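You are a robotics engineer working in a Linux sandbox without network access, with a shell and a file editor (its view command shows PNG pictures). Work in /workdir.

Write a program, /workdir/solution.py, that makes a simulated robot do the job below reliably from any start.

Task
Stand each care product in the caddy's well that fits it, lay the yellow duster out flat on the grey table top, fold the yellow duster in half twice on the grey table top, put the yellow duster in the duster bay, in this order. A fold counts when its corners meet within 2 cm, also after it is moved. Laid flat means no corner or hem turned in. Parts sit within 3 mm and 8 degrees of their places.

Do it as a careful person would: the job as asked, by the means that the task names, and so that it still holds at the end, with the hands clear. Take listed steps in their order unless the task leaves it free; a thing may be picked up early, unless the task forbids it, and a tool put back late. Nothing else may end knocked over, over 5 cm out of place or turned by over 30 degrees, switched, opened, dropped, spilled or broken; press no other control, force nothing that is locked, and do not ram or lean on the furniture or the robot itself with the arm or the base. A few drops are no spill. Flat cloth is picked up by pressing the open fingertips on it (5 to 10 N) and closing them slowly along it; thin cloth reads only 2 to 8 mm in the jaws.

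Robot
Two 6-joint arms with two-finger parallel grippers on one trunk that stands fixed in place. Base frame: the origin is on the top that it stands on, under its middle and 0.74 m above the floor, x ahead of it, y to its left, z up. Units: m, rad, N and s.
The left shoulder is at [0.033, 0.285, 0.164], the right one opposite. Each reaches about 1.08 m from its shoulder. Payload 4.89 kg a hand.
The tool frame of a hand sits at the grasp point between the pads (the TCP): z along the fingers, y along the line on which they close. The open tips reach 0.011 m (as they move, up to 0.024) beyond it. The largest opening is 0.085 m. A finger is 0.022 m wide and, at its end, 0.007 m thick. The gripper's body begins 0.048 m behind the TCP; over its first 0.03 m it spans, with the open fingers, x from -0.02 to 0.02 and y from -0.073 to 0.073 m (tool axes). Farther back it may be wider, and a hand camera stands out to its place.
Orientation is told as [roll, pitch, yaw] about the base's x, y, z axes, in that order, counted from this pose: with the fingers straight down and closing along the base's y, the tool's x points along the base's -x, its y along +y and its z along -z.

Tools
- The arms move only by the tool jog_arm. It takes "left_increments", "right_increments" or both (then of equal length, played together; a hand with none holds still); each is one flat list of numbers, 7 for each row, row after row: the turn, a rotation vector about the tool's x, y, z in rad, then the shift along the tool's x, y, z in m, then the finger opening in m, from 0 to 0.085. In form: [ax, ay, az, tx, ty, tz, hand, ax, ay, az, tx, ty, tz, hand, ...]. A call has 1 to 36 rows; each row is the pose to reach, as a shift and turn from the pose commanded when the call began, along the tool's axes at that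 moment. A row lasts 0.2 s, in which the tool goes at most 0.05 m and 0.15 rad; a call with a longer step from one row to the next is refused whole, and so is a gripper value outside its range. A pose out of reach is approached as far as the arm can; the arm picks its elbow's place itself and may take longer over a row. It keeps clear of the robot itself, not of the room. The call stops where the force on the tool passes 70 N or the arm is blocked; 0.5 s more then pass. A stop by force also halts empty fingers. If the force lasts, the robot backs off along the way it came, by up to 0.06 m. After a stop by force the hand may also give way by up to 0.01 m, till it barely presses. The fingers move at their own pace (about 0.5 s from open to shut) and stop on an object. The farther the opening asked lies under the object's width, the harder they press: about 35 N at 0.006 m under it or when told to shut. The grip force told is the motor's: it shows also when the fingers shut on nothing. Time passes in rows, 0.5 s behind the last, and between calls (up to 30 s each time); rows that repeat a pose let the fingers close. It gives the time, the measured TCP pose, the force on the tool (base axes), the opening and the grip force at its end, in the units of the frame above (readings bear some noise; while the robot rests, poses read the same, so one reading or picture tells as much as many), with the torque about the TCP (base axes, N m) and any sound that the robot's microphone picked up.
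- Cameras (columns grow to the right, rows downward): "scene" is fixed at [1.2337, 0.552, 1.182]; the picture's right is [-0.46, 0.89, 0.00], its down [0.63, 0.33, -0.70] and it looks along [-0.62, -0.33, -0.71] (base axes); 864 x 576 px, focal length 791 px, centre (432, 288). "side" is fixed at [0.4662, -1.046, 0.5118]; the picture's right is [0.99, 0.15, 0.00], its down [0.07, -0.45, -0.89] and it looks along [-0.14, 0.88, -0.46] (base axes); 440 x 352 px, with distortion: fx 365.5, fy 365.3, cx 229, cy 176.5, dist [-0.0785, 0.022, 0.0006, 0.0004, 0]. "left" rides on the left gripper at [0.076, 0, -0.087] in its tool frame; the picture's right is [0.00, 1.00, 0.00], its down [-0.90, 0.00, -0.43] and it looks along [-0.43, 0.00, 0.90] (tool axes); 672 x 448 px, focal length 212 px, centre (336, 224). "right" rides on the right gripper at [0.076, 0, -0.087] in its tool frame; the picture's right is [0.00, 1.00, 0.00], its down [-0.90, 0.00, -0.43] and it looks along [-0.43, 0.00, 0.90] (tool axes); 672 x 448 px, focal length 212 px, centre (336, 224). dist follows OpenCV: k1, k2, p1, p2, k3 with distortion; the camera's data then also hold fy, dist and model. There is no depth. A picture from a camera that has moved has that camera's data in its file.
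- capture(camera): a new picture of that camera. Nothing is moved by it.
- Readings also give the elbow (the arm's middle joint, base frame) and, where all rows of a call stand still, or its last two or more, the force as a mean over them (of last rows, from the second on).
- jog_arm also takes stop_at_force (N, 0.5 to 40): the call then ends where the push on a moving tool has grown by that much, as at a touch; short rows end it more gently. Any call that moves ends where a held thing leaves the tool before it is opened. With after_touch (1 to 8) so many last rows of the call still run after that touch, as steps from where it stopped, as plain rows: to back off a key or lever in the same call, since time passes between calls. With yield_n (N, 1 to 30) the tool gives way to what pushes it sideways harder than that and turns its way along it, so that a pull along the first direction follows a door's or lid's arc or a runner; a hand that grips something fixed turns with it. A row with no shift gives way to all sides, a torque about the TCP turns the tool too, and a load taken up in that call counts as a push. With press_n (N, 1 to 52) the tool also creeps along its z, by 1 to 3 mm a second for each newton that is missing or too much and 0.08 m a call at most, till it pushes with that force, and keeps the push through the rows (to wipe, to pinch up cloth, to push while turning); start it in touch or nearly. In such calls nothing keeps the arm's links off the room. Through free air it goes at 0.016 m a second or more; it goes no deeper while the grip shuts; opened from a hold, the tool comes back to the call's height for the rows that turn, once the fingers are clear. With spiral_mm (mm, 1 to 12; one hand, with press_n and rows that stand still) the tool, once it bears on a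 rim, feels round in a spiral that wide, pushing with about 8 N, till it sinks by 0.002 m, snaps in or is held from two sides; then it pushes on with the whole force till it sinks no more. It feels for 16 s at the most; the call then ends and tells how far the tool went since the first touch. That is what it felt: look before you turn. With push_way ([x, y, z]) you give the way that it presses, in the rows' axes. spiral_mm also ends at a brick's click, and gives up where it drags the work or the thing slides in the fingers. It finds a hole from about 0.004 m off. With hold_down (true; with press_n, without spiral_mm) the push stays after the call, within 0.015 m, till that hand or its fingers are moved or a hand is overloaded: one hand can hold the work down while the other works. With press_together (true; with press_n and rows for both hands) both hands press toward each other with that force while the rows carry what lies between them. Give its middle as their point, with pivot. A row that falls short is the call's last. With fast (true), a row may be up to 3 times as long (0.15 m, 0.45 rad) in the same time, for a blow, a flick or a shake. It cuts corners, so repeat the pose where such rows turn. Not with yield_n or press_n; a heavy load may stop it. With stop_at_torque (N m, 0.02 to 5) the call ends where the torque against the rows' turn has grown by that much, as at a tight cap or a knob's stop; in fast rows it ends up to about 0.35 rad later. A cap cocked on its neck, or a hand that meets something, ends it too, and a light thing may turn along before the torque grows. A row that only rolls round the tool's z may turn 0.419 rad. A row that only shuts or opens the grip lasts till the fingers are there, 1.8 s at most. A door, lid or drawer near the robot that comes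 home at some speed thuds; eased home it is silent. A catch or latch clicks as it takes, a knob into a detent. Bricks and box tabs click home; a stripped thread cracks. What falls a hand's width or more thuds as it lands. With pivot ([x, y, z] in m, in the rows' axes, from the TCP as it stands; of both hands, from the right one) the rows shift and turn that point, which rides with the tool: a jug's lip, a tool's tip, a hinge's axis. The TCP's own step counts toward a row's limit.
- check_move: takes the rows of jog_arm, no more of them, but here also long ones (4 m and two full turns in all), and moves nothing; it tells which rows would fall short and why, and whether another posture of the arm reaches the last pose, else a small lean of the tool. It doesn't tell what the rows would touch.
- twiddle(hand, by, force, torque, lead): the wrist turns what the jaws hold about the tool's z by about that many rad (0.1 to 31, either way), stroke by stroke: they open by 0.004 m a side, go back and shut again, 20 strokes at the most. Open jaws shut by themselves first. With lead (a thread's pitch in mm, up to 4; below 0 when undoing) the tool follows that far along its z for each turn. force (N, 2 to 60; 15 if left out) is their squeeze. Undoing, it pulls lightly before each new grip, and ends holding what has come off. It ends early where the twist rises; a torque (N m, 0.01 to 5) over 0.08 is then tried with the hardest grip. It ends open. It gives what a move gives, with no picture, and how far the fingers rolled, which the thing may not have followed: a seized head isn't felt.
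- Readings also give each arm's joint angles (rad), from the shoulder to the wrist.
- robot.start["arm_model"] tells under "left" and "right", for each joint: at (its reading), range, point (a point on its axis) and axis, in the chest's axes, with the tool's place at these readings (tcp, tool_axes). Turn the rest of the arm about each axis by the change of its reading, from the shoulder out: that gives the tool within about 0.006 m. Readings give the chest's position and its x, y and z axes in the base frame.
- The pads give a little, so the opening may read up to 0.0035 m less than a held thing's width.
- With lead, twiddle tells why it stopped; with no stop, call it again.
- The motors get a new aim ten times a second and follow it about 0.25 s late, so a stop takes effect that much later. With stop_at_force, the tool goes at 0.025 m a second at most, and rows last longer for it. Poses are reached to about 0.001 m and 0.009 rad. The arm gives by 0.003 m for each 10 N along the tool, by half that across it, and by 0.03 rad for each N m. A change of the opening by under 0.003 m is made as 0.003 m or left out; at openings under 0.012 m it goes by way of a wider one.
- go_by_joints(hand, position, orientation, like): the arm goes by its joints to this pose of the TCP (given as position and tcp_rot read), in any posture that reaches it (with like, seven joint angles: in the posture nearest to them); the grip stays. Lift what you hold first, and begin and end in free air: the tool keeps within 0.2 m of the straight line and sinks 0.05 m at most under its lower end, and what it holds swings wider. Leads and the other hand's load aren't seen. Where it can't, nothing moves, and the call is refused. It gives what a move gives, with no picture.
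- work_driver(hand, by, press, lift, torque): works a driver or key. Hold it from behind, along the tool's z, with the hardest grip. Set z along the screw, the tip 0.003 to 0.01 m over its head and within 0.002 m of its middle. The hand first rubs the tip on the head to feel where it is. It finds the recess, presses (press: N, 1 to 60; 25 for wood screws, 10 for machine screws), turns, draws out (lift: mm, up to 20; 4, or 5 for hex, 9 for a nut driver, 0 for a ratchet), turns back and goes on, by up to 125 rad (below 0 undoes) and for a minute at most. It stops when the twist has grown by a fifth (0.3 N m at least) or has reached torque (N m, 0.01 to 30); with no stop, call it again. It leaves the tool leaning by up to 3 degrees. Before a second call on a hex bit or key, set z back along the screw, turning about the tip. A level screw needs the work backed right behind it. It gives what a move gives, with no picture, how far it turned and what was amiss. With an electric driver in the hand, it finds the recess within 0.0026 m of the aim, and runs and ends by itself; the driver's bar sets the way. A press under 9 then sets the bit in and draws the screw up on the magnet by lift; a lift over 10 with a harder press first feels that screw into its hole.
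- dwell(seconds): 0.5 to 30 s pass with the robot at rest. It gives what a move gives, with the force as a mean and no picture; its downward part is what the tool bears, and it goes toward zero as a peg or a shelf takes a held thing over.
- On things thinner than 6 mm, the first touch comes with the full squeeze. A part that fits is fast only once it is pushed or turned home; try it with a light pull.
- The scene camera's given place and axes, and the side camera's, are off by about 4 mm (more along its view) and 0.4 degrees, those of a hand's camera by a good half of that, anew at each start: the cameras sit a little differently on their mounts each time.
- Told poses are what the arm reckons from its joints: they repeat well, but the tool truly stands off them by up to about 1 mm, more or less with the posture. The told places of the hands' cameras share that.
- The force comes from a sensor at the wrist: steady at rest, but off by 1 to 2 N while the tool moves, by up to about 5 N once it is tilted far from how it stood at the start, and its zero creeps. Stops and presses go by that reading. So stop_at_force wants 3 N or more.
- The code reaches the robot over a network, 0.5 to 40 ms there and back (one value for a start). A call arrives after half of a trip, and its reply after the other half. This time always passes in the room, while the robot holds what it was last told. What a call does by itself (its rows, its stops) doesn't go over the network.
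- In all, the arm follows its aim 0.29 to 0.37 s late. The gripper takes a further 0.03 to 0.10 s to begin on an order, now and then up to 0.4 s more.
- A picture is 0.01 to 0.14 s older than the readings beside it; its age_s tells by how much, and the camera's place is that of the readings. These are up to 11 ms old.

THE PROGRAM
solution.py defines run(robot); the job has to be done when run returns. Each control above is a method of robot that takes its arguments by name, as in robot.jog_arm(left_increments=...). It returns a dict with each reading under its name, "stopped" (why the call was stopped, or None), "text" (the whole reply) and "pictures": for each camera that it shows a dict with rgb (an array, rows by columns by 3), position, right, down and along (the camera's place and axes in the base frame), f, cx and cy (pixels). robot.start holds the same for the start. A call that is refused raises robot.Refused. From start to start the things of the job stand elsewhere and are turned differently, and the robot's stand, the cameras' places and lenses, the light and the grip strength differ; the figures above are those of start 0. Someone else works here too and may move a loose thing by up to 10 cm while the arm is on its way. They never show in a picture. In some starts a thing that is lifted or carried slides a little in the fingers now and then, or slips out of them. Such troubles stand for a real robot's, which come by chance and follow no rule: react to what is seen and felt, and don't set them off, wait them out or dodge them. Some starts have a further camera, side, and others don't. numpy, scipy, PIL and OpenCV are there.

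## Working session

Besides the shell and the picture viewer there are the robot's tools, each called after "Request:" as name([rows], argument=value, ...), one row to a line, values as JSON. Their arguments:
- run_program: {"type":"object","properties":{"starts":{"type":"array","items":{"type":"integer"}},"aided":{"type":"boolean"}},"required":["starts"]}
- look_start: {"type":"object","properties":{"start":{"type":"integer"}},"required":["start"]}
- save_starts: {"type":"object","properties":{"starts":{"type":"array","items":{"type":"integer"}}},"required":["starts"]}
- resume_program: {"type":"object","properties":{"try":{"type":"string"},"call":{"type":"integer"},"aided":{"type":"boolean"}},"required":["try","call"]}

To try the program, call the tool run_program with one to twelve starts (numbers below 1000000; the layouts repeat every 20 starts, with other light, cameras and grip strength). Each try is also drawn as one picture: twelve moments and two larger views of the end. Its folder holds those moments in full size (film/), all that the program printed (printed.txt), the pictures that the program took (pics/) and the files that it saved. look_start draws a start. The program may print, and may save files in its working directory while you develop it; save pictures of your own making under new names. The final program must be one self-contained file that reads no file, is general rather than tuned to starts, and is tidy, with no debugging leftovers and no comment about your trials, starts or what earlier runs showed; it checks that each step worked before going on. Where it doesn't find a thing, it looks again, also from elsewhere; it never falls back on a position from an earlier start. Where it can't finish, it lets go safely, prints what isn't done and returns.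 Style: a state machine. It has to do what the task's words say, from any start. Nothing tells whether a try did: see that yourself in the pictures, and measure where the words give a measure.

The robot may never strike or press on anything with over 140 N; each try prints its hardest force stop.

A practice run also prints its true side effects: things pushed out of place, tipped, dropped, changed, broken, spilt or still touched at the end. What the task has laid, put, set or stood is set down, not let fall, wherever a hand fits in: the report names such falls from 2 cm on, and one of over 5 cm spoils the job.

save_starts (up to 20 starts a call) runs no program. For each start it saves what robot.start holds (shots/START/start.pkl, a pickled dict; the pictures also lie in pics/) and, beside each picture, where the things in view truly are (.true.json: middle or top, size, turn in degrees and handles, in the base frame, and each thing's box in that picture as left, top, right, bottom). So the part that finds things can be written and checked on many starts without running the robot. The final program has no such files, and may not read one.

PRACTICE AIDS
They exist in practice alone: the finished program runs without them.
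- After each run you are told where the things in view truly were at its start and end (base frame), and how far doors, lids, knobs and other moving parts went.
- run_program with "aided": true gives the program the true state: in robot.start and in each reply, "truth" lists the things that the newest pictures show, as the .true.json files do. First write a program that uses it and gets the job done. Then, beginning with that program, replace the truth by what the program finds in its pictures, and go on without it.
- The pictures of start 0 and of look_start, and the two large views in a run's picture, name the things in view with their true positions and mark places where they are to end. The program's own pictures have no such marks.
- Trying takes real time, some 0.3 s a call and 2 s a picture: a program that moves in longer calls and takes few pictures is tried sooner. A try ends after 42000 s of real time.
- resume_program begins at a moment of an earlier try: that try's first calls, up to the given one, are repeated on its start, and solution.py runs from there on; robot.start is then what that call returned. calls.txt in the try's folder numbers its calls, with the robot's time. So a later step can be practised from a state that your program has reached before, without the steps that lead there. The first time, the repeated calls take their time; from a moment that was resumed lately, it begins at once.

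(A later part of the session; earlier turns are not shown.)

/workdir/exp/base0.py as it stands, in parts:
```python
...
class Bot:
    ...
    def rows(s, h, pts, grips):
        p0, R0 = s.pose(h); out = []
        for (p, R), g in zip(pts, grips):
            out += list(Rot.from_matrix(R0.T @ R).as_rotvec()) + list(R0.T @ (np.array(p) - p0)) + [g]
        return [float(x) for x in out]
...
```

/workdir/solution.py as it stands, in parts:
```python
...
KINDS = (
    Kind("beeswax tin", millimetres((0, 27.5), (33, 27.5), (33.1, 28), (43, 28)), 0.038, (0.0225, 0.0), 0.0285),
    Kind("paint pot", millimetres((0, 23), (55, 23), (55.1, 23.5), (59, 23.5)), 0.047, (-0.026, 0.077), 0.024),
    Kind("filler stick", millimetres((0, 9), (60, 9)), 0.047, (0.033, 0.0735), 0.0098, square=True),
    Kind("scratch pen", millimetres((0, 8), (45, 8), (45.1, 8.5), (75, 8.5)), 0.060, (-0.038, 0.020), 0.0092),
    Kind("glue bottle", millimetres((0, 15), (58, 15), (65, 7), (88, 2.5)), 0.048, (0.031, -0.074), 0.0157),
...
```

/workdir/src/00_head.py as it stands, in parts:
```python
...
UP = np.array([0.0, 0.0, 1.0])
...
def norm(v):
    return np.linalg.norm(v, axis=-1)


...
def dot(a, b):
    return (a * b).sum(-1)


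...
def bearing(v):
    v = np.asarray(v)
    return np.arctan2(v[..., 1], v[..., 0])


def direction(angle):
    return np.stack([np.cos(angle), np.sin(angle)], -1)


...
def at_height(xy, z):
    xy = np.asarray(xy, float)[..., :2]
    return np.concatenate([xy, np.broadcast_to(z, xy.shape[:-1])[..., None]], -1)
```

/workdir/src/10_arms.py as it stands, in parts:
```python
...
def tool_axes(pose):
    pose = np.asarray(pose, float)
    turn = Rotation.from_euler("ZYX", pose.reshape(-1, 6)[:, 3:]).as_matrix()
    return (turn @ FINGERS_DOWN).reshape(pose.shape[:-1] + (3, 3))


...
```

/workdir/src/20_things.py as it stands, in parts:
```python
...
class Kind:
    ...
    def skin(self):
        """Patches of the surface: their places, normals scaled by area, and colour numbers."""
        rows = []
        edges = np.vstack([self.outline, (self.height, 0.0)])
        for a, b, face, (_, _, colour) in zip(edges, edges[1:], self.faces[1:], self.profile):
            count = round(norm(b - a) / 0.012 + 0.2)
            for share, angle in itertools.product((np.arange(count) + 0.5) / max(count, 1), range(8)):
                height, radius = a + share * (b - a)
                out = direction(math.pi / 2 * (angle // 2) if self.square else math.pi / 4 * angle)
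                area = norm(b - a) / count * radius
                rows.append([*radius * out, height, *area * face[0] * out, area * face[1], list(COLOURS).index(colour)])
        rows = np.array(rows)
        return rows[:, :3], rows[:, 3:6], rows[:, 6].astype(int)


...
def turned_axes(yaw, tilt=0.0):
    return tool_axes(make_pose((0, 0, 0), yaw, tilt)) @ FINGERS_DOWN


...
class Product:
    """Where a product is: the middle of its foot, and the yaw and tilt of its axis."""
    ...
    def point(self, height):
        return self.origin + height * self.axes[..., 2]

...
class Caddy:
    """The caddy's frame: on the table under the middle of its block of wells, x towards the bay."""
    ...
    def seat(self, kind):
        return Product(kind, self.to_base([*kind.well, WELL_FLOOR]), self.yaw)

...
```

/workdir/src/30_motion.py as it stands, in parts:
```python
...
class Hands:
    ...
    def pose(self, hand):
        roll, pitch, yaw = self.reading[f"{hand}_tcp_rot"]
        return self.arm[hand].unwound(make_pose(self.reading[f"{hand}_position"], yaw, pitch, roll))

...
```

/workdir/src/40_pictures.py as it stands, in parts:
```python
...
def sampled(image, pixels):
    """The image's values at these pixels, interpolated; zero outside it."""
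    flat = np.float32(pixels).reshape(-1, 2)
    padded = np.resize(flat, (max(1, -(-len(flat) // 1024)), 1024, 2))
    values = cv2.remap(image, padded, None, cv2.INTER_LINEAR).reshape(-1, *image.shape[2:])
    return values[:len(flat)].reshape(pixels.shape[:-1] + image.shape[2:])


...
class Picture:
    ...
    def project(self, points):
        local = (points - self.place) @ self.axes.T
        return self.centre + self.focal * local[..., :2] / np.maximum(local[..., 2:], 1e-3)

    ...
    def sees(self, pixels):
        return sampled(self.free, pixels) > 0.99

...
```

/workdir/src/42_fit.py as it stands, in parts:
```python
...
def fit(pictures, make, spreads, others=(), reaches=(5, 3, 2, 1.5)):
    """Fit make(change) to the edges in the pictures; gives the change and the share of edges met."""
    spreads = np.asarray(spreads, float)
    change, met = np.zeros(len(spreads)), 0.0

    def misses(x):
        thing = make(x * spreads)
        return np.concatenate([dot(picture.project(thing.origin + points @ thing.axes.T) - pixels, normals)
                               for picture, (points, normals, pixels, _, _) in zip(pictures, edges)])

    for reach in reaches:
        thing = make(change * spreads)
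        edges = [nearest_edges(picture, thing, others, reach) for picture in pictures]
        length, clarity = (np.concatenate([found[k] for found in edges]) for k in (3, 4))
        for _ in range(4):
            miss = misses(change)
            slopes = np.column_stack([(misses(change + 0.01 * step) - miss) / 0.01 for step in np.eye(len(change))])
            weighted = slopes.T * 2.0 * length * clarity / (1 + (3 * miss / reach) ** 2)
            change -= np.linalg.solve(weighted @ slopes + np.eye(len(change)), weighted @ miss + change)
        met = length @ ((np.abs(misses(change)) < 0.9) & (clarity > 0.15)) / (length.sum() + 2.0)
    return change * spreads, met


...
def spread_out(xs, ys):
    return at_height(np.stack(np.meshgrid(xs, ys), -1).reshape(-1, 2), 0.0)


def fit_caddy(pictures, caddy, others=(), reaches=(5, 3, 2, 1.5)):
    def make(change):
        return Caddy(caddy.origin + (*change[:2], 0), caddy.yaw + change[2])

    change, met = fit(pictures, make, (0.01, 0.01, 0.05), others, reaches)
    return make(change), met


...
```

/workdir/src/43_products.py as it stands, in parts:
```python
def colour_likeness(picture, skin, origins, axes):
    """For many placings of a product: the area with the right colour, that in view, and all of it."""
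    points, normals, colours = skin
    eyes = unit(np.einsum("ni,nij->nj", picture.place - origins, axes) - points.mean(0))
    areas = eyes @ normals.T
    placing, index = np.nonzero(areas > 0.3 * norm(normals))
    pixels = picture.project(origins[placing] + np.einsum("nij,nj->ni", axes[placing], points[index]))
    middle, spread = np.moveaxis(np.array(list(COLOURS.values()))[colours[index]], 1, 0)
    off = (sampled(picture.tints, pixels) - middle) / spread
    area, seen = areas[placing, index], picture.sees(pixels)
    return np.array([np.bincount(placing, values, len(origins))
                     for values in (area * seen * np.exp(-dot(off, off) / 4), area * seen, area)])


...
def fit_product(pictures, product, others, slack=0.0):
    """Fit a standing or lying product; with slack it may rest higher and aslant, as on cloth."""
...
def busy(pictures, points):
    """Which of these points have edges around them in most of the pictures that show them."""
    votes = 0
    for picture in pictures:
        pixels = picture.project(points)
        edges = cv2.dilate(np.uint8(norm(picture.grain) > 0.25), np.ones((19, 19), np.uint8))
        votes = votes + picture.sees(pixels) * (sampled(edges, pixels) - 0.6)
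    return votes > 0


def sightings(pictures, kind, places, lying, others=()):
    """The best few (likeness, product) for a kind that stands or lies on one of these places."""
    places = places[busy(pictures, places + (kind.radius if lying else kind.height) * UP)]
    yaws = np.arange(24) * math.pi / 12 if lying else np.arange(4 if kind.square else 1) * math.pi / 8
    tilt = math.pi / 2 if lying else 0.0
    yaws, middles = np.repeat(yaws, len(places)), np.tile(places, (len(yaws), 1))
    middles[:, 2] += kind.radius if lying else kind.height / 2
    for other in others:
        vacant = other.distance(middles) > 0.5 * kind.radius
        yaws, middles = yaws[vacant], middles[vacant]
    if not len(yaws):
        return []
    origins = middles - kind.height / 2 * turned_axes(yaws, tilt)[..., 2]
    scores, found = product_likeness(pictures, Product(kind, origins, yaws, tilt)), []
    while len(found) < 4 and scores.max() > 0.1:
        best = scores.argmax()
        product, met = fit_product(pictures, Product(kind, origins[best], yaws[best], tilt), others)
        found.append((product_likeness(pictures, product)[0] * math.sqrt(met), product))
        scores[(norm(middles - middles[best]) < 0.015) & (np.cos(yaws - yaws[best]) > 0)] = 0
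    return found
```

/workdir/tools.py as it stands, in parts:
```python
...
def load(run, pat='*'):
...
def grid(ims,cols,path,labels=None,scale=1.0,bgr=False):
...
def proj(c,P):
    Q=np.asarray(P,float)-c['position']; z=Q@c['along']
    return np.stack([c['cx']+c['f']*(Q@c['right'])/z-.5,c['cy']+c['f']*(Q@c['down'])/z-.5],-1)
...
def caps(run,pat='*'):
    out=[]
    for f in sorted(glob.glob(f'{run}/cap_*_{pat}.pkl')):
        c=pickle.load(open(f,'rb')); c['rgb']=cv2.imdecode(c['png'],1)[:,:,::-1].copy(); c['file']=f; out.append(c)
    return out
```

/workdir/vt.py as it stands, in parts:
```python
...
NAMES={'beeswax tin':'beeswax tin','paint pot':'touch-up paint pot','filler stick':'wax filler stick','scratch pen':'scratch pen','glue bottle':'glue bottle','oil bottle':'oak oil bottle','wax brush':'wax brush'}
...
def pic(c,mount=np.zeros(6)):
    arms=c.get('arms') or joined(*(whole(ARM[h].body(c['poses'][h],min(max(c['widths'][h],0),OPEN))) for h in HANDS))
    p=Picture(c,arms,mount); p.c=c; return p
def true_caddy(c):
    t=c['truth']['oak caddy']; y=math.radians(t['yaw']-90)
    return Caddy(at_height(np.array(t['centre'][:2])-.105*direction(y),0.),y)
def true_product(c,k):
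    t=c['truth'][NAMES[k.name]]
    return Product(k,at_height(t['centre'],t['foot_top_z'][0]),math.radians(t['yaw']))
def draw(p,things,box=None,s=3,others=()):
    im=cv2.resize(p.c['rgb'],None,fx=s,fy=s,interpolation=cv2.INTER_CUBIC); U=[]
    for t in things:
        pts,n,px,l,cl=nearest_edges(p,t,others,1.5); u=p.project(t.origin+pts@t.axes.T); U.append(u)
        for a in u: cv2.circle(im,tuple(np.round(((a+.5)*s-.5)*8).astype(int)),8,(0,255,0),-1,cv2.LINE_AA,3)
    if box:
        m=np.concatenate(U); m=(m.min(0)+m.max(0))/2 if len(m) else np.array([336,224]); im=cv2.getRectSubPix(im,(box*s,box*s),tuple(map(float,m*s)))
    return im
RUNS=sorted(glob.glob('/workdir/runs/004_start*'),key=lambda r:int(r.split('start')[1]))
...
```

View /workdir/v/g.png

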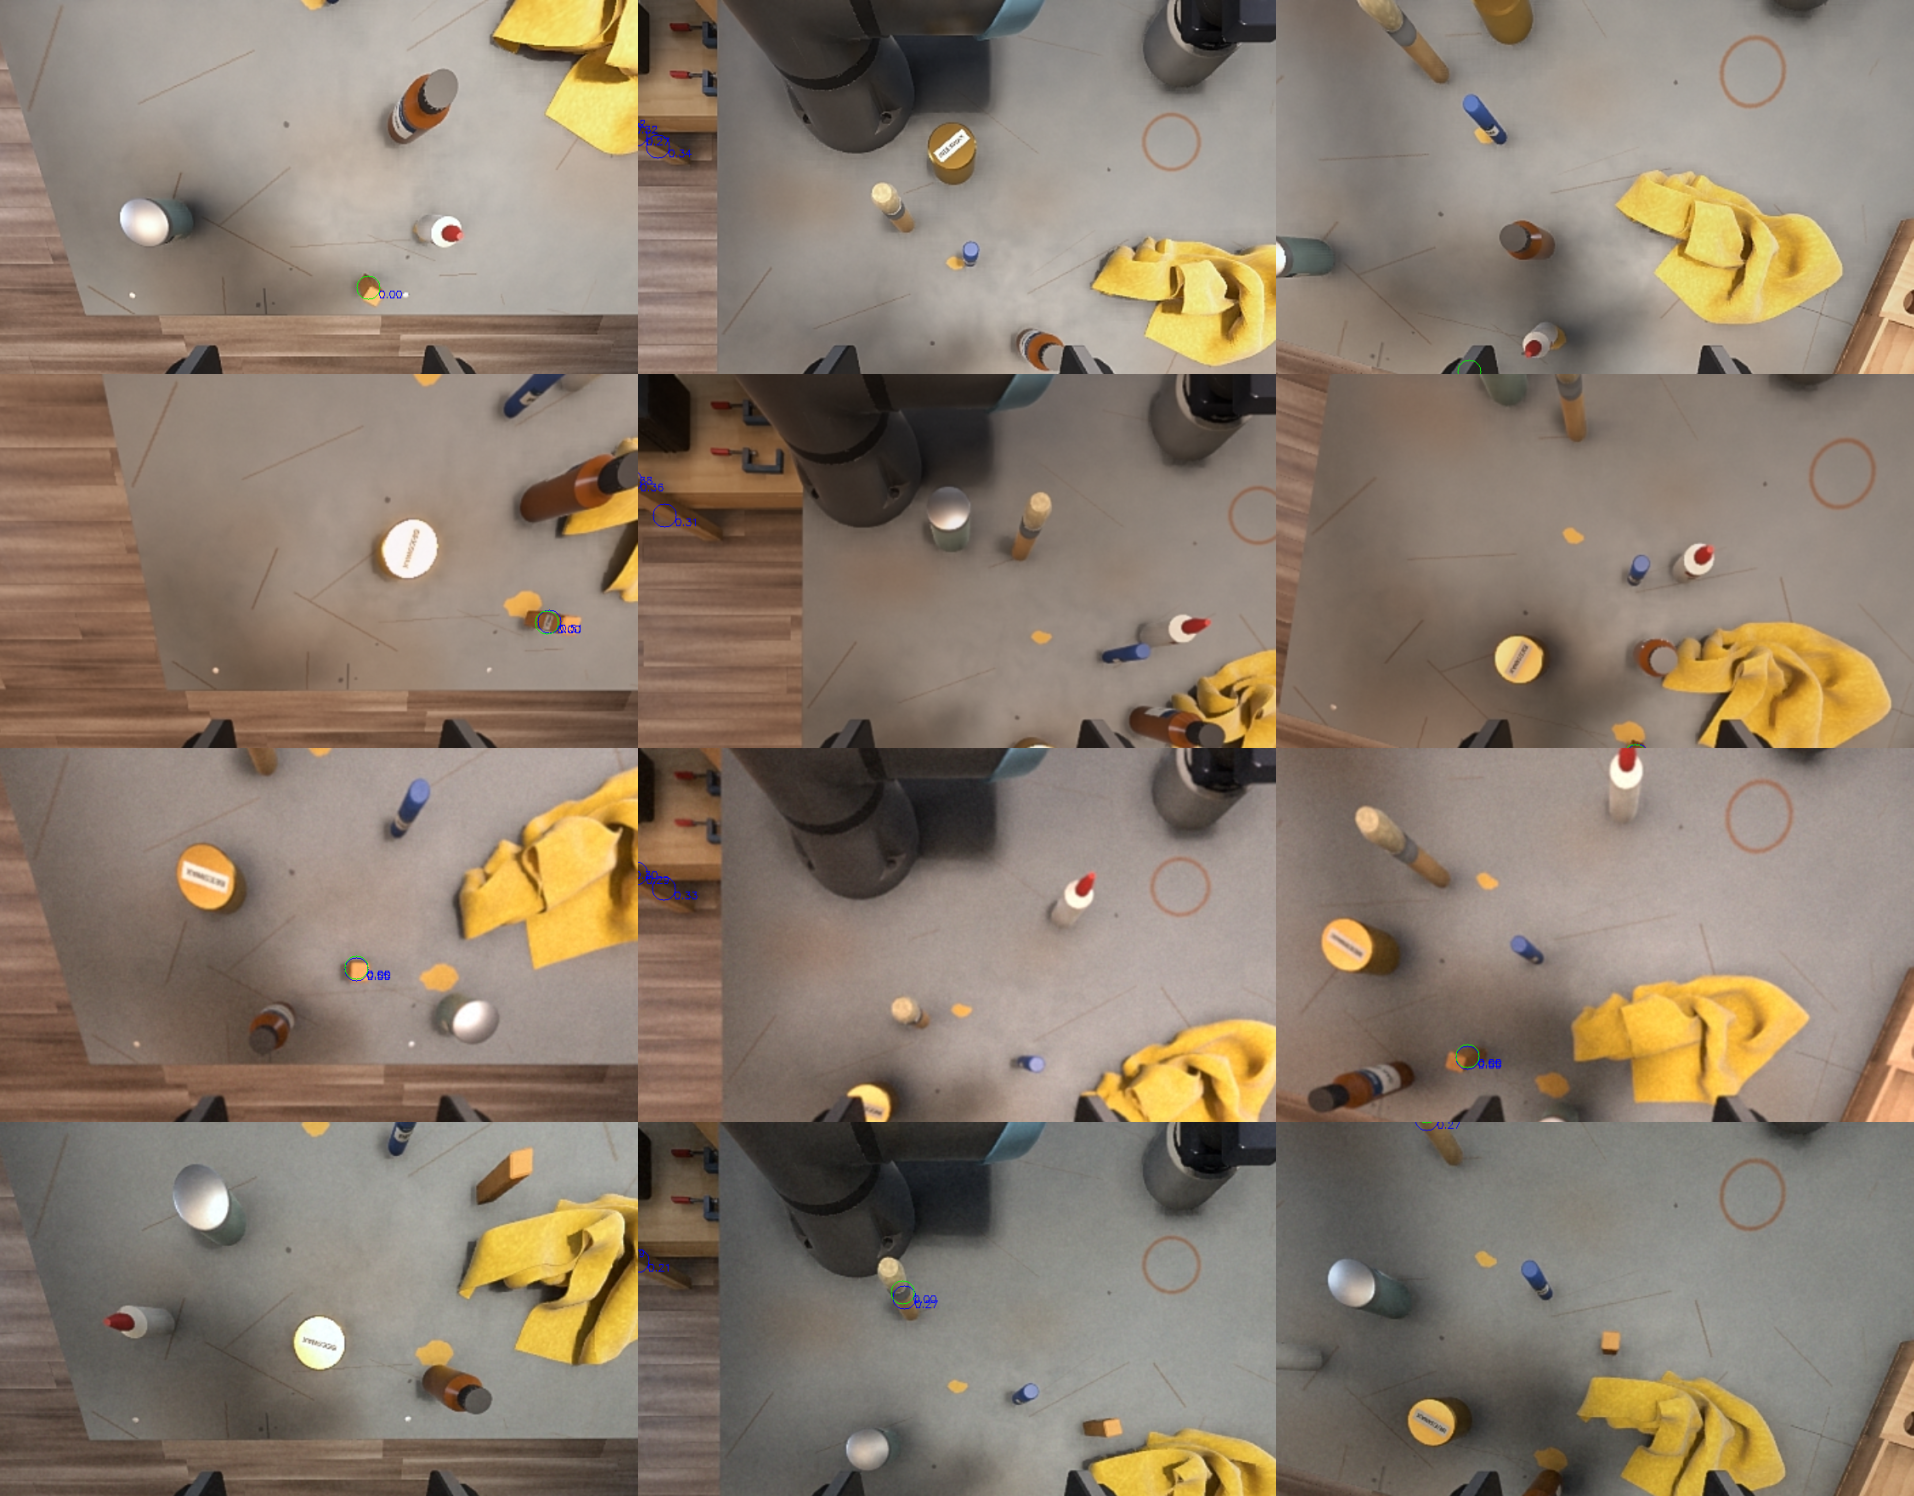

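```bash
cd /workdir; python3 - <<'E'
s=open('src/43_products.py').read()
s=s.replace('''    places = places[busy(pictures, places + (kind.radius if lying else kind.height) * UP)]
''','''    heights = (kind.radius,) if lying else (0.2 * kind.height, kind.height)
    places = places[np.any([busy(pictures, places + height * UP) for height in heights], 0)]
''')
s=s.replace('''def colour_likeness(''','''TABLE_SIZE = np.array([0.68, 1.18])


def find_table(pictures):
    """The table top's least and greatest (x, y), from where its grey gives way to the brown floor."""
    xs, ys = np.arange(0.25, 0.76, 0.003), np.arange(-0.10, -0.86, -0.003)
    plane = spread_out(xs, ys).reshape(len(ys), len(xs), 3)
    warm, seen = 0.0, 0.0
    for picture in pictures:
        pixels = picture.project(plane)
        tints, free = sampled(picture.tints, pixels), picture.sees(pixels)
        warm, seen = warm + free * np.clip(tints[..., 0] - tints[..., 1], 0, 0.3), seen + free
    edges = []
    for places, part, axis in ((xs, np.s_[ys > -0.42], 0), (ys, np.s_[:, xs < 0.48], 1)):
        profile = warm[part].sum(axis) / (seen[part].sum(axis) + 1)
        edges.append(places[ndimage.gaussian_filter1d(profile, 3, order=1).argmax()])
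    front, right = edges
    return np.array([[front - TABLE_SIZE[0], right], [front, right + TABLE_SIZE[1]]])


def colour_likeness(''')
s+='''def fit_held(picture, product, others):
    """Fit a held product, whose yaw is the hand's: it may have slid and tilted between the pads."""
    kind, ahead = product.kind, at_height(direction(product.yaw), 0.0)

    def make(change, start=product):
        tilt = start.tilt + change[3]
        pivot = start.point(kind.grip_height) + change[0] * ahead + change[1] * np.cross(UP, ahead) + change[2] * UP
        return Product(kind, pivot - kind.grip_height * turned_axes(start.yaw, tilt)[:, 2], start.yaw, tilt)

    found = []
    for slide in ((0, 0), (0, -0.006), (0, -0.013), (0.005, 0), (-0.005, 0), (0.005, -0.008), (-0.005, -0.008)):
        start = make((slide[0], 0, slide[1], 0))
        change, met = fit([picture], lambda change: make(change, start), (0.002, 0.001, 0.002, 0.015), others)
        found.append((met - 4 * norm(slide), make(change, start)))
    return max(found, key=lambda pair: pair[0])[::-1]


'''
open('src/43_products.py','w').write(s)
E
cat > exp/t_held.py <<'E'
from vt import *
M=pickle.load(open('exp/mounts.pkl','rb')); ims=[];lab=[];E=[]
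for r in RUNS:
    C=tools.caps(r); sv=[pic(c,M[r,c['cam']]) for c in C if c['tag']=='survey']
    tb=[c for c in C if 'grey table top' in c['truth']][0]['truth']['grey table top']['top']
    print(r[-7:],'table',(find_table(sv).mean(0)-tb[:2])*1e3); last={}
    for c in C:
        t=c['tag'].split(' ',1)
        if c['cam']=='scene' or t[0] not in ('hover','gripped','above'): continue
        k=[k for k in KINDS if k.name==t[1]][0]; p=pic(c,M[r,c['cam']]); pose=c['poses'][c['cam']]; T=true_product(c,k)
        others=[true_product(c,o) for o in KINDS if o is not k and NAMES[o.name] in c['truth'] and c['truth'][NAMES[o.name]]['tilt']<10]
        if t[0]=='hover':
            F,met=fit_product([p],Product(k,T.origin+(.002,-.002,0),T.yaw+.06),others); last['h']=((F.origin-T.origin)[:2]*1e3,met,math.degrees(F.yaw-T.yaw)*k.square); last['F']=F
        if t[0]=='gripped':
            loc=(last['F'].point(k.grip_height)-pose[:3])@tool_axes(pose); loc[1]=0; last['loc']=loc; last['pitch']=pose[4]
        if t[0]=='above':
            g=pose[:3]+tool_axes(pose)@last['loc']; tilt=pose[4]-last['pitch']
            S=Product(k,g-k.grip_height*turned_axes(pose[3],tilt)[:,2],pose[3],tilt); t0=time.time()
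            F,met=fit_held(p,S,others); TC=true_caddy(c)
            cad,cm=fit_caddy([p],Caddy(TC.origin+(.001,.001,0),TC.yaw),others+[F])
            est=F.origin-cad.seat(k).origin; tr=T.origin-TC.seat(k).origin; e=(est-tr)@turned_axes(pose[3]); tt=c['truth'][NAMES[k.name]]['tilt']
            E.append(e)
            flag=norm(e[:2])>.001 or abs(e[2])>.002 or met<.6 or cm<.7
            if flag or '-v' in sys.argv or norm(F.origin-S.origin)>.003: print('  %-12s hov'%k.name,last['h'][0],'%.2f %.0f'%last['h'][1:],'| slid',(F.origin-S.origin)@turned_axes(pose[3])*1e3,'tilt %.1f/%d met %.2f %.2f'%(math.degrees(F.tilt),tt,met,cm),'err',e*1e3,'cad',(cad.origin-TC.origin)[:2]*1e3,'%.1fs'%(time.time()-t0))
            if flag: ims.append(draw(p,[F,cad],None,2,others)[200:700,420:920]); lab.append(r[-7:]+k.name)
print(np.mean(E,0)*1e3,np.std(E,0)*1e3,np.median(np.abs(E),0)*1e3)
if ims: tools.grid(ims[:12],4,'v/g.png',lab,.9)
E
python3 exp/t_held.py
```

```text
_start0 table [ 11. -10.]
  wax brush    hov [2.01 0.23] 0.93 0 | slid [-1.81  1.16  0.7 ] tilt 0.6/0 met 0.88 0.93 err [ 1.   -0.29  0.53] cad [ 1.35 -0.02] 0.2s
_start1 table [14. -9.]
  beeswax tin  hov [ 2.69 -0.92] 0.80 0 | slid [-2.9  0.  -0.4] tilt 0.1/0 met 0.92 0.96 err [ 1.84  0.16 -0.11] cad [ 1.53 -0.17] 0.2s
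  filler stick hov [ 0.58 -1.58] 0.83 1 | slid [-0.88 -1.04 -0.58] tilt -0.1/0 met 0.68 0.96 err [ 1.4   0.31 -0.57] cad [ 0.05 -0.56] 0.2s
_start2 table [ 11. -11.]
  scratch pen  hov [ 0.42 -2.04] 0.84 0 | slid [-2.99  1.04  0.37] tilt 0.7/0 met 0.78 0.94 err [0.15 0.69 0.62] cad [-0.89 -1.03] 0.2s
  glue bottle  hov [ 1.75 -0.28] 0.89 0 | slid [-3.25  0.89  0.54] tilt 0.6/0 met 0.87 0.96 err [ 0.51 -0.75  1.05] cad [ 1.27 -1.33] 0.2s
_start3 table [11. -8.]
  filler stick hov [ 0.36 -0.96] 0.81 -1 | slid [-0.24  0.   -3.72] tilt 0.6/0 met 0.80 0.98 err [ 0.85  0.01 -1.13] cad [-0.54  0.4 ] 0.2s
_start4 table [ 14. -12.]
  paint pot    hov [-0.06 -1.87] 0.86 0 | slid [ 0.05 -0.21 -0.56] tilt 0.4/0 met 0.87 0.88 err [-1.17  0.77  0.64] cad [ 0.47 -0.42] 0.2s
  scratch pen  hov [ 0.55 -1.13] 0.73 0 | slid [ 1.04 -0.3  -7.17] tilt 1.4/0 met 0.61 0.82 err [ 0.66 -0.52 -6.93] cad [ 0.59 -0.61] 0.2s
  glue bottle  hov [ 0.5  -1.15] 0.81 0 | slid [-0.94 -0.07 -3.49] tilt 0.4/0 met 0.92 0.79 err [-0.31  1.09  0.27] cad [ 0.13 -0.72] 0.2s
  oil bottle   hov [3.38 0.09] 0.72 0 | slid [-0.34  0.95  3.54] tilt -0.2/0 met 0.79 0.93 err [-0.42  0.28  2.69] cad [1.23 0.43] 0.2s
  wax brush    hov [ 1.34 -1.06] 0.84 0 | slid [-2.09  0.31  0.87] tilt 0.7/0 met 0.79 0.64 err [0.54 0.06 0.59] cad [ 0.29 -0.85] 0.2s
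_start5 table [ 11. 141.]
  beeswax tin  hov [1.86 1.11] 0.85 0 | slid [ 0.08 -1.25 -0.55] tilt 0.8/0 met 0.88 0.93 err [ 1.34  0.29 -1.02] cad [0.37 1.47] 0.2s
_start6 table [ 11. -10.]
  paint pot    hov [-1.5  -1.43] 0.82 0 | slid [ 0.48 -0.37 -3.98] tilt -0.2/0 met 0.86 0.95 err [-0.04 -0.3  -3.88] cad [-0.03 -0.12] 0.2s
  scratch pen  hov [0.68 0.17] 0.85 0 | slid [-2.83  0.19  0.03] tilt -0.3/1 met 0.67 0.87 err [-3.34 -0.24  0.17] cad [-0.28  0.92] 0.2s
  wax brush    hov [0.44 0.02] 0.76 0 | slid [ 1.02  0.09 -0.01] tilt -0.0/0 met 0.85 0.83 err [ 2.54 -0.34 -0.16] cad [-0.43  0.74] 0.2s
_start7 table [11. -8.]
  beeswax tin  hov [ 3.08 -0.95] 0.80 0 | slid [-0.31  0.35 -0.17] tilt 0.9/0 met 0.91 0.98 err [ 1.18 -0.16  0.04] cad [1.65 0.24] 0.2s
  wax brush    hov [ 0.49 -0.  ] 0.79 0 | slid [ 1.9  -0.57 -7.64] tilt -0.2/1 met 0.80 0.84 err [ 0.58  0.11 -0.28] cad [-0.18 -0.68] 0.2s
_start9 table [ 11. -12.]
  paint pot    hov [-0.17 -1.07] 0.90 0 | slid [ 0.6  -1.15  1.68] tilt -0.0/0 met 0.94 0.96 err [-0.49 -0.06  2.36] cad [-0.31 -1.31] 0.2s
  filler stick hov [1.17 0.95] 0.88 0 | slid [-0.62  0.44  0.06] tilt 0.3/0 met 0.78 0.97 err [ 0.98 -0.67 -0.09] cad [-0.16  1.46] 0.2s
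  wax brush    hov [-0.1   0.03] 0.88 0 | slid [0.3  0.35 2.46] tilt -0.0/1 met 0.88 0.82 err [1.21 0.13 0.79] cad [-0.04  0.44] 0.2s
start12 table [ 8. -6.]
  paint pot    hov [-3.06  1.13] 0.79 0 | slid [-1.87 -1.11  0.73] tilt 0.4/1 met 0.94 0.95 err [-0.3  -0.57  2.06] cad [-0.72  0.05] 0.2s
start14 table [11. -9.]
start15 table [ 8. -8.]
  paint pot    hov [-1.25  1.7 ] 0.76 0 | slid [-3.09  0.5  -0.23] tilt 0.5/0 met 0.77 0.94 err [-0.57 -0.22 -0.47] cad [-0.7   0.41] 0.2s
  scratch pen  hov [1.08 1.57] 0.86 0 | slid [ 0.33  0.11 -0.92] tilt 1.3/1 met 0.85 0.98 err [ 0.99  0.41 -0.66] cad [0.08 1.  ] 0.2s
  glue bottle  hov [-0.51  0.06] 0.73 0 | slid [ 2.91 -0.68  0.42] tilt 0.8/0 met 0.84 0.94 err [-0.16 -0.34  0.14] cad [-1.69  0.14] 0.2s
[0.22 0.05 0.31] [0.72 0.38 1.25] [0.44 0.29 0.61]
```

View /workdir/v/g.png

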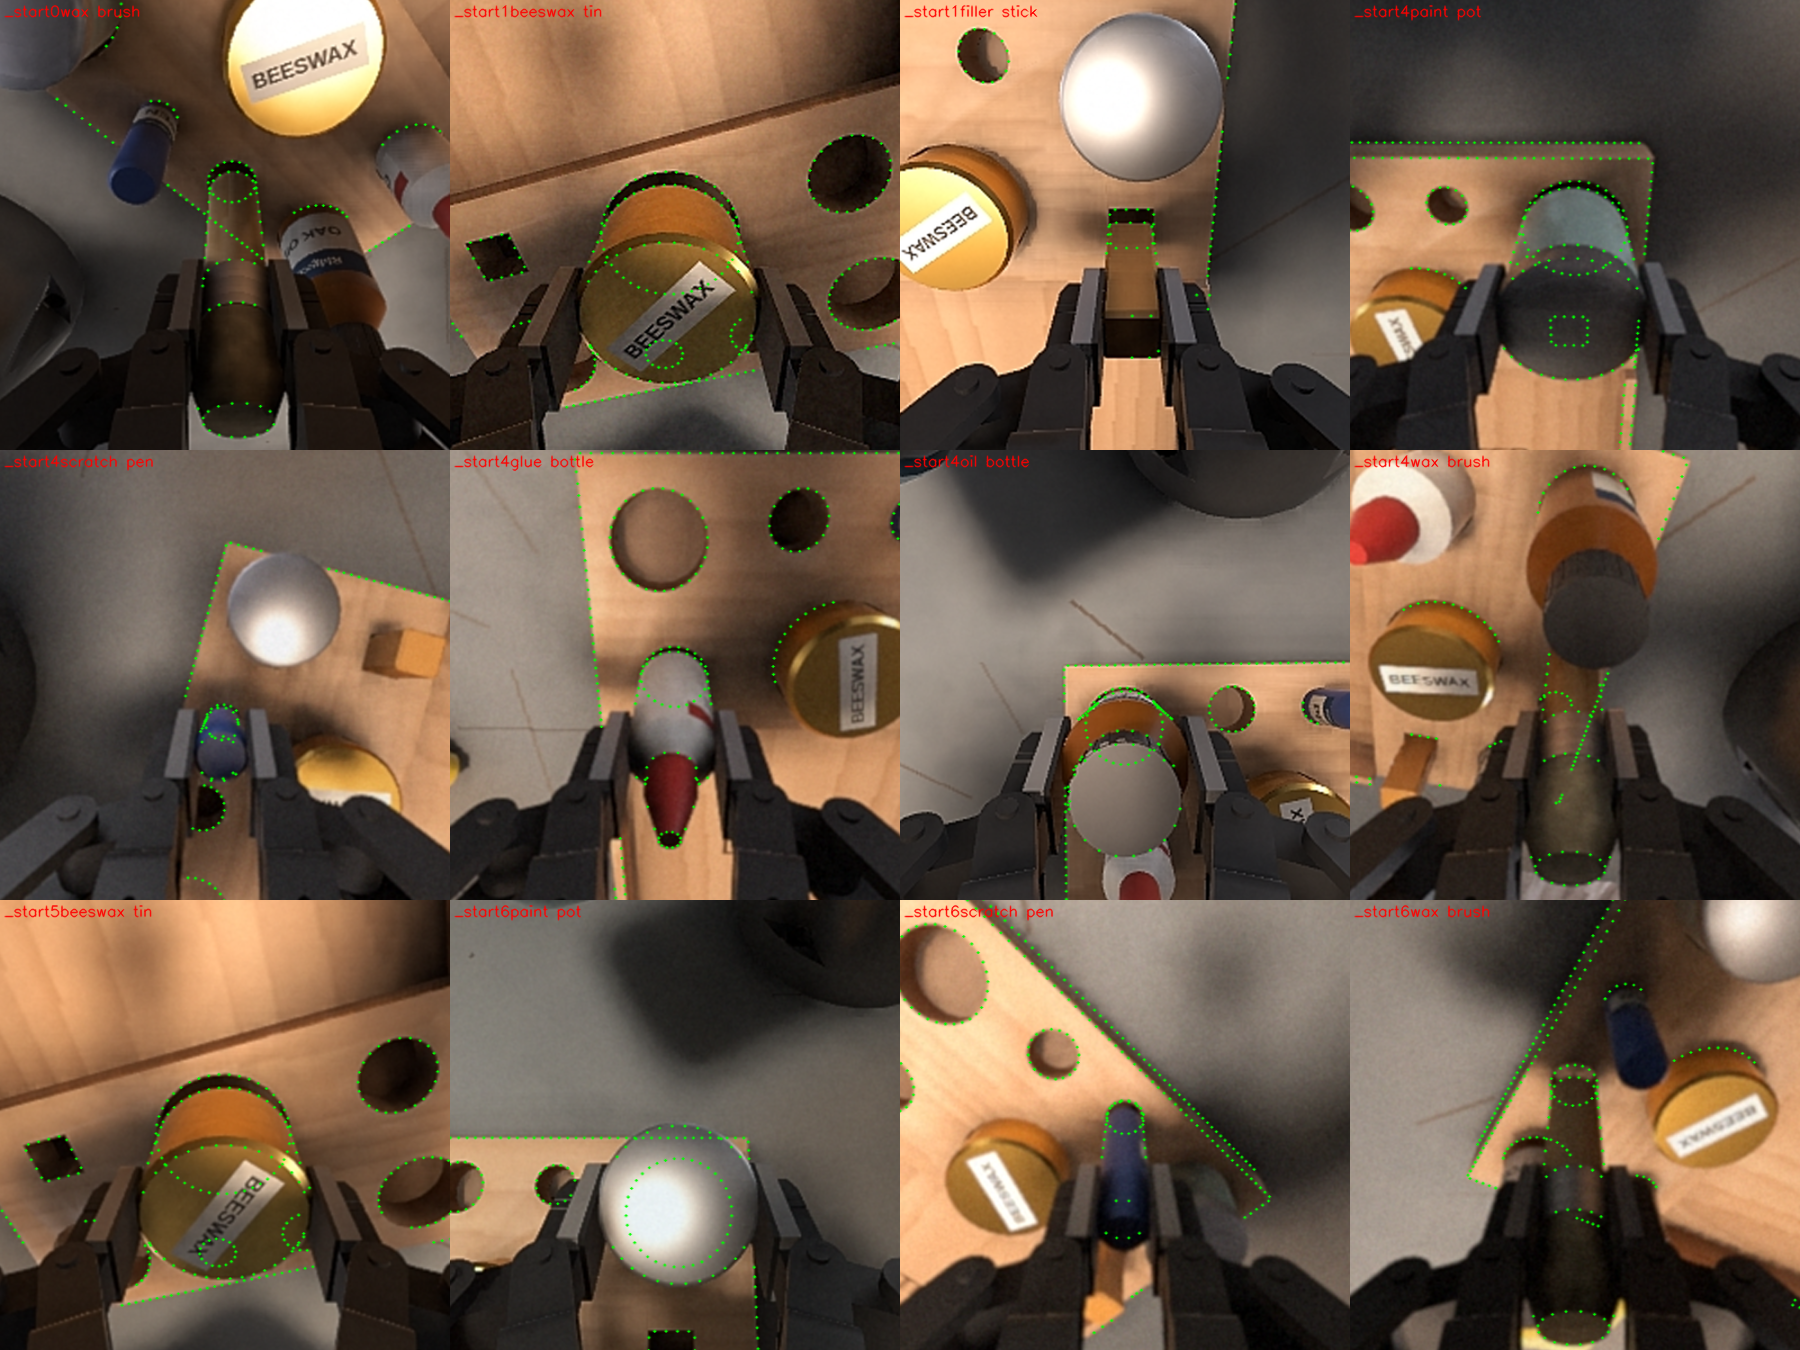

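```bash
cd /workdir; python3 - <<'E'
s=open('src/43_products.py').read()
s=s.replace("TABLE_SIZE = np.array([0.68, 1.18])","TABLE_SIZE = np.array([0.70, 1.20])")
a=s.index("    warm, seen = 0.0, 0.0"); b=s.index("    return np.array([[front -")
s=s[:a]+'''    grey = 0.0
    for picture in pictures:
        pixels = picture.project(plane)
        tints = sampled(picture.tints, pixels)
        grey = grey + picture.sees(pixels) * np.clip(0.15 - (tints[..., 0] - tints[..., 1]), -0.1, 0.1)
    front = xs[grey[ys > -0.42].sum(0).cumsum().argmax()]
    right = ys[grey[:, xs < 0.48].sum(1).cumsum().argmax()]
'''+s[b:]
open('src/43_products.py','w').write(s)
s=open('src/42_fit.py').read()
s=s.replace("met = length @ ((np.abs(misses(change)) < 0.9) & (clarity > 0.15)) / (length.sum() + 2.0)","met = length @ (np.minimum(2.5 * clarity, 1) / (1 + (misses(change) / 0.8) ** 4)) / (length.sum() + 2.0)")
open('src/42_fit.py','w').write(s)
E
cat > exp/t_lying.py <<'E'
from vt import *
M=pickle.load(open('exp/mounts.pkl','rb')); ims=[];lab=[]
for r in RUNS:
    C=tools.caps(r,'survey'); sv=[pic(c,M[r,c['cam']]) for c in C]; tb=pickle.load(open(glob.glob(r+'/cap_013*')[0],'rb'))['truth']['grey table top']['top']
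    print((find_table(sv).mean(0)-tb[:2])*1e3,end='')
print()
for r in RUNS+sorted(glob.glob('/workdir/runs/007_start*')):
    done={}
    for f in sorted(glob.glob(r+'/cap_*.pkl')):
        c=pickle.load(open(f,'rb'))
        if c['cam']=='scene': continue
        for k in KINDS:
            t=c['truth'].get(NAMES[k.name])
            if not t or t['tilt']<10 or done.get(k.name,0)>=2 or ('seen' in c and NAMES[k.name] not in c['seen']): continue
            u=tools.proj(c,t['centre'])
            if not(60<u[0]<610 and 40<u[1]<235) or (t['centre']-c['position'])@c['along']<.1: continue
            c['rgb']=cv2.imdecode(c['png'],1)[:,:,::-1].copy(); p=pic(c,M.get((r,c['cam']),np.zeros(6))); done[k.name]=done.get(k.name,0)+1
            m=np.array(t['centre']); places=spread_out(np.arange(max(.0,m[0]-.2),min(.6,m[0]+.2),.005),np.arange(max(m[1]-.2,-.58),m[1]+.2,.005)); t0=time.time()
            F=sorted(sightings([p],k,places,True),key=lambda f:-f[0]); G=sorted(sightings([p],k,places,False),key=lambda f:-f[0])
            print(r[-11:],f[-30:],k.name,t['centre'],t['tilt'],'%.1fs'%(time.time()-t0),[(round(float(s),2),round(norm(q.middle-m)*1e3),round(math.degrees(q.yaw))) for s,q in F],[round(float(s),2) for s,q in G][:1],flush=True)
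            if F: ims.append(draw(p,[F[0][1]],110,3)); lab.append(r[-11:])
tools.grid(ims[:18],6,'v/g.png',lab,.9)
E
python3 exp/t_lying.py
```

```text
[  -2. -309.][   1. -209.][   1. -259.][  -2. -259.][   1. -359.][   1. -209.][-2. -0.][-2.  2.][  -2. -359.][-5.  4.][-2.  1.][-2.  2.]
/004_start7 ap_047_trouble_scratch_pen.pkl scratch pen [0.349, -0.208, 0.043] 10 0.7s [(0.3, 35, 14), (0.26, 35, 192), (0.25, 41, 195), (0.25, 38, 15)] [0.38]
/004_start7 p_049_trouble2_scratch_pen.pkl scratch pen [0.382, -0.181, 0.009] 90 0.9s [(0.62, 1, 40), (0.58, 1, 220), (0.34, 20, 40), (0.31, 20, 220)] [0.22]
/004_start7 ap_054_trouble_glue_bottle.pkl glue bottle [0.166, -0.01, 0.015] 91 0.8s [(0.2, 135, 298), (0.2, 209, -1), (0.18, 118, 119), (0.18, 131, 305)] [0.17]
/004_start7 p_056_trouble2_glue_bottle.pkl glue bottle [0.166, -0.009, 0.015] 90 0.9s [(0.2, 272, 176), (0.19, 224, 147), (0.18, 159, 74), (0.17, 231, 309)] [0.16]
004_start14 cap_057_trouble_oil_bottle.pkl oil bottle [0.551, -0.178, 0.019] 90 0.6s [(0.33, 2, 90), (0.19, 27, 270), (0.17, 30, 92), (0.16, 44, 272)] [0.12]
004_start14 ap_059_trouble2_oil_bottle.pkl oil bottle [0.551, -0.178, 0.019] 90 0.7s [(0.36, 2, 90), (0.22, 17, 90), (0.2, 49, 270), (0.2, 27, 270)] [0.11]
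007_start16 ap_012_p_hover_scratch_pen.pkl oil bottle [0.183, -0.282, 0.055] 16 0.6s [(0.16, 55, 239), (0.12, 56, 285), (0.12, 47, 288), (0.11, 38, 119)] [0.12]
007_start16 art16/cap_025_hang_hanging.pkl oil bottle [0.235, -0.275, 0.019] 90 0.7s [(0.31, 5, -3), (0.26, 13, 8), (0.26, 17, 183), (0.22, 8, 194)] [0.1]
007_start17 _016_p_trouble_glue_bottle.pkl glue bottle [0.435, -0.112, 0.015] 90 0.7s [(0.21, 154, 270), (0.16, 229, 111), (0.15, 194, 102), (0.13, 149, 76)] [0.16]
007_start17 cap_018_p_hover_oil_bottle.pkl glue bottle [0.435, -0.112, 0.015] 90 0.7s [(0.2, 234, 90), (0.17, 212, 286), (0.17, 196, 286), (0.17, 217, 90)] [0.14]
007_start17 p_019_p_trouble_oil_bottle.pkl oil bottle [0.412, -0.26, 0.019] 90 1.0s [(0.43, 2, 85), (0.26, 21, 265), (0.24, 20, 85), (0.19, 51, 266)] [0.12]
007_start17 s/007_start17/cap_025_look.pkl oil bottle [0.412, -0.26, 0.019] 90 1.0s [(0.4, 1, 85), (0.26, 27, 265), (0.22, 2, 267), (0.2, 26, 88)] [0.09]
007_start17 s/007_start17/cap_025_look.pkl wax brush [0.222, 0.305, 0.067] 27 1.1s [(0.27, 66, 132), (0.25, 82, 132), (0.19, 74, 116), (0.17, 95, 99)] [0.19]
007_start17 art17/cap_028_hang_hanging.pkl wax brush [0.222, 0.305, 0.067] 27 1.0s [(0.3, 58, 153), (0.23, 57, 153), (0.23, 99, 331), (0.17, 102, 318)] [0.25]
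/007_start3 p_019_p_trouble_oil_bottle.pkl oil bottle [0.367, -0.127, 0.019] 90 0.9s [(0.33, 2, 99), (0.22, 20, 280), (0.19, 38, 280), (0.17, 51, 280)] [0.11]
/007_start3 /007_start3/cap_024_look_L.pkl oil bottle [0.367, -0.127, 0.019] 90 0.9s [(0.41, 5, 99), (0.19, 1, 280), (0.19, 24, 283), (0.18, 49, 272)] [0.15]
```

```bash
cd /workdir; python3 - <<'E'
s=open('src/43_products.py').read()
a=s.index("    xs, ys = np.arange(0.25"); b=s.index("    return np.array([[front -")
s=s[:a]+'''    xs, ys = np.arange(0.25, 0.76, 0.003), np.arange(-0.10, -0.86, -0.003)
    plane = spread_out(xs, ys).reshape(len(ys), len(xs), 3)
    edges = []
    for places, lines, along in ((xs, plane[ys > -0.42].swapaxes(0, 1), (0, 0.003, 0)),
                                 (ys, plane[:, xs < 0.48], (0.003, 0, 0))):
        met, seen = 0.0, 0.0
        for picture in pictures:
            pixels = picture.project(lines)
            heading, free = direction(2 * bearing(picture.project(lines + along) - pixels)), picture.sees(pixels)
            met, seen = met + (free * dot(sampled(picture.grain, pixels), heading)).sum(1), seen + free.sum(1)
        straight = met / (seen + 10)
        edges.append(places[np.argmax(straight > 0.6 * straight.max())])
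    front, right = edges
'''+s[b:]
s=s.replace("from where its grey gives way to the brown floor","from the first long edges ahead and to the right")
open('src/43_products.py','w').write(s)
s=open('src/20_things.py').read()
s=s.replace('''        rows = np.array(rows)
        return rows[:, :3], rows[:, 3:6], rows[:, 6].astype(int)
''','''        points, normals, colours = np.split(np.array(rows), [3, 6], 1)
        colours = colours[:, 0].astype(int)
        return points, normals / np.bincount(colours, norm(normals))[colours, None], colours
''').replace("their places, normals scaled by area, and colour numbers","places, normals scaled by their share of their colour, colour numbers")
open('src/20_things.py','w').write(s)
s=open('src/43_products.py').read()
s=s.replace("np.ones((19, 19), np.uint8)","np.ones((29, 29), np.uint8)")
open('src/43_products.py','w').write(s)
E
python3 exp/t_lying.py | cut -c1-200
```

```text
[-2.  3.][-2.  1.][-2.  2.][-2.  5.][-2.  1.][-2.  4.][-2. -0.][-2.  2.][-2.  1.][-5.  4.][-2.  1.][-2.  2.]
/004_start7 ap_047_trouble_scratch_pen.pkl scratch pen [0.349, -0.208, 0.043] 10 0.9s [(0.3, 35, 14), (0.26, 35, 192), (0.25, 41, 195), (0.25, 38, 15)] [0.38]
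/004_start7 p_049_trouble2_scratch_pen.pkl scratch pen [0.382, -0.181, 0.009] 90 1.1s [(0.62, 1, 40), (0.58, 1, 220), (0.34, 20, 40), (0.31, 20, 220)] [0.22]
/004_start7 ap_054_trouble_glue_bottle.pkl glue bottle [0.166, -0.01, 0.015] 91 1.0s [(0.42, 2, 91), (0.18, 135, 298), (0.18, 209, -1), (0.17, 118, 119)] [0.11]
/004_start7 p_056_trouble2_glue_bottle.pkl glue bottle [0.166, -0.009, 0.015] 90 1.2s [(0.42, 2, 91), (0.2, 269, 179), (0.17, 224, 147), (0.12, 165, 73)] [0.12]
004_start14 cap_057_trouble_oil_bottle.pkl oil bottle [0.551, -0.178, 0.019] 90 0.8s [(0.39, 2, 90), (0.21, 27, 270), (0.18, 44, 272), (0.17, 76, 269)] [0.11]
004_start14 ap_059_trouble2_oil_bottle.pkl oil bottle [0.551, -0.178, 0.019] 90 0.8s [(0.42, 2, 90), (0.22, 49, 270), (0.22, 27, 270), (0.16, 26, 91)] [0.12]
007_start16 ap_012_p_hover_scratch_pen.pkl oil bottle [0.183, -0.282, 0.055] 16 0.8s [(0.16, 39, 271), (0.12, 56, 285), (0.12, 47, 288), (0.1, 41, 300)] [0.15]
007_start16 art16/cap_025_hang_hanging.pkl oil bottle [0.235, -0.275, 0.019] 90 1.0s [(0.34, 5, -3), (0.31, 13, 8), (0.28, 17, 184), (0.14, 41, 177)] [0.11]
007_start17 _016_p_trouble_glue_bottle.pkl glue bottle [0.435, -0.112, 0.015] 90 0.9s [(0.54, 1, 4), (0.2, 154, 270), (0.13, 229, 111), (0.09, 60, 162)] [0.15]
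007_start17 cap_018_p_hover_oil_bottle.pkl glue bottle [0.435, -0.112, 0.015] 90 0.9s [(0.55, 1, 4), (0.2, 194, 90), (0.19, 158, 93), (0.17, 168, 105)] [0.14]
007_start17 p_019_p_trouble_oil_bottle.pkl oil bottle [0.412, -0.26, 0.019] 90 1.3s [(0.46, 2, 85), (0.28, 20, 265), (0.23, 38, 265), (0.21, 51, 266)] [0.13]
007_start17 s/007_start17/cap_025_look.pkl oil bottle [0.412, -0.26, 0.019] 90 1.3s [(0.46, 1, 85), (0.27, 27, 265), (0.22, 26, 88), (0.2, 10, 101)] [0.12]
007_start17 s/007_start17/cap_025_look.pkl wax brush [0.222, 0.305, 0.067] 27 1.4s [(0.26, 66, 132), (0.23, 82, 132), (0.19, 141, 323), (0.17, 95, 99)] [0.17]
007_start17 art17/cap_028_hang_hanging.pkl wax brush [0.222, 0.305, 0.067] 27 1.2s [(0.27, 58, 153), (0.22, 80, 154), (0.2, 101, 322), (0.16, 90, 254)] [0.25]
/007_start3 p_019_p_trouble_oil_bottle.pkl oil bottle [0.367, -0.127, 0.019] 90 1.1s [(0.38, 2, 99), (0.25, 20, 280), (0.2, 106, 244), (0.2, 51, 280)] [0.12]
/007_start3 /007_start3/cap_024_look_L.pkl oil bottle [0.367, -0.127, 0.019] 90 1.1s [(0.44, 5, 99), (0.27, 21, 279), (0.25, 30, 97), (0.23, 93, 271)] [0.18]
```

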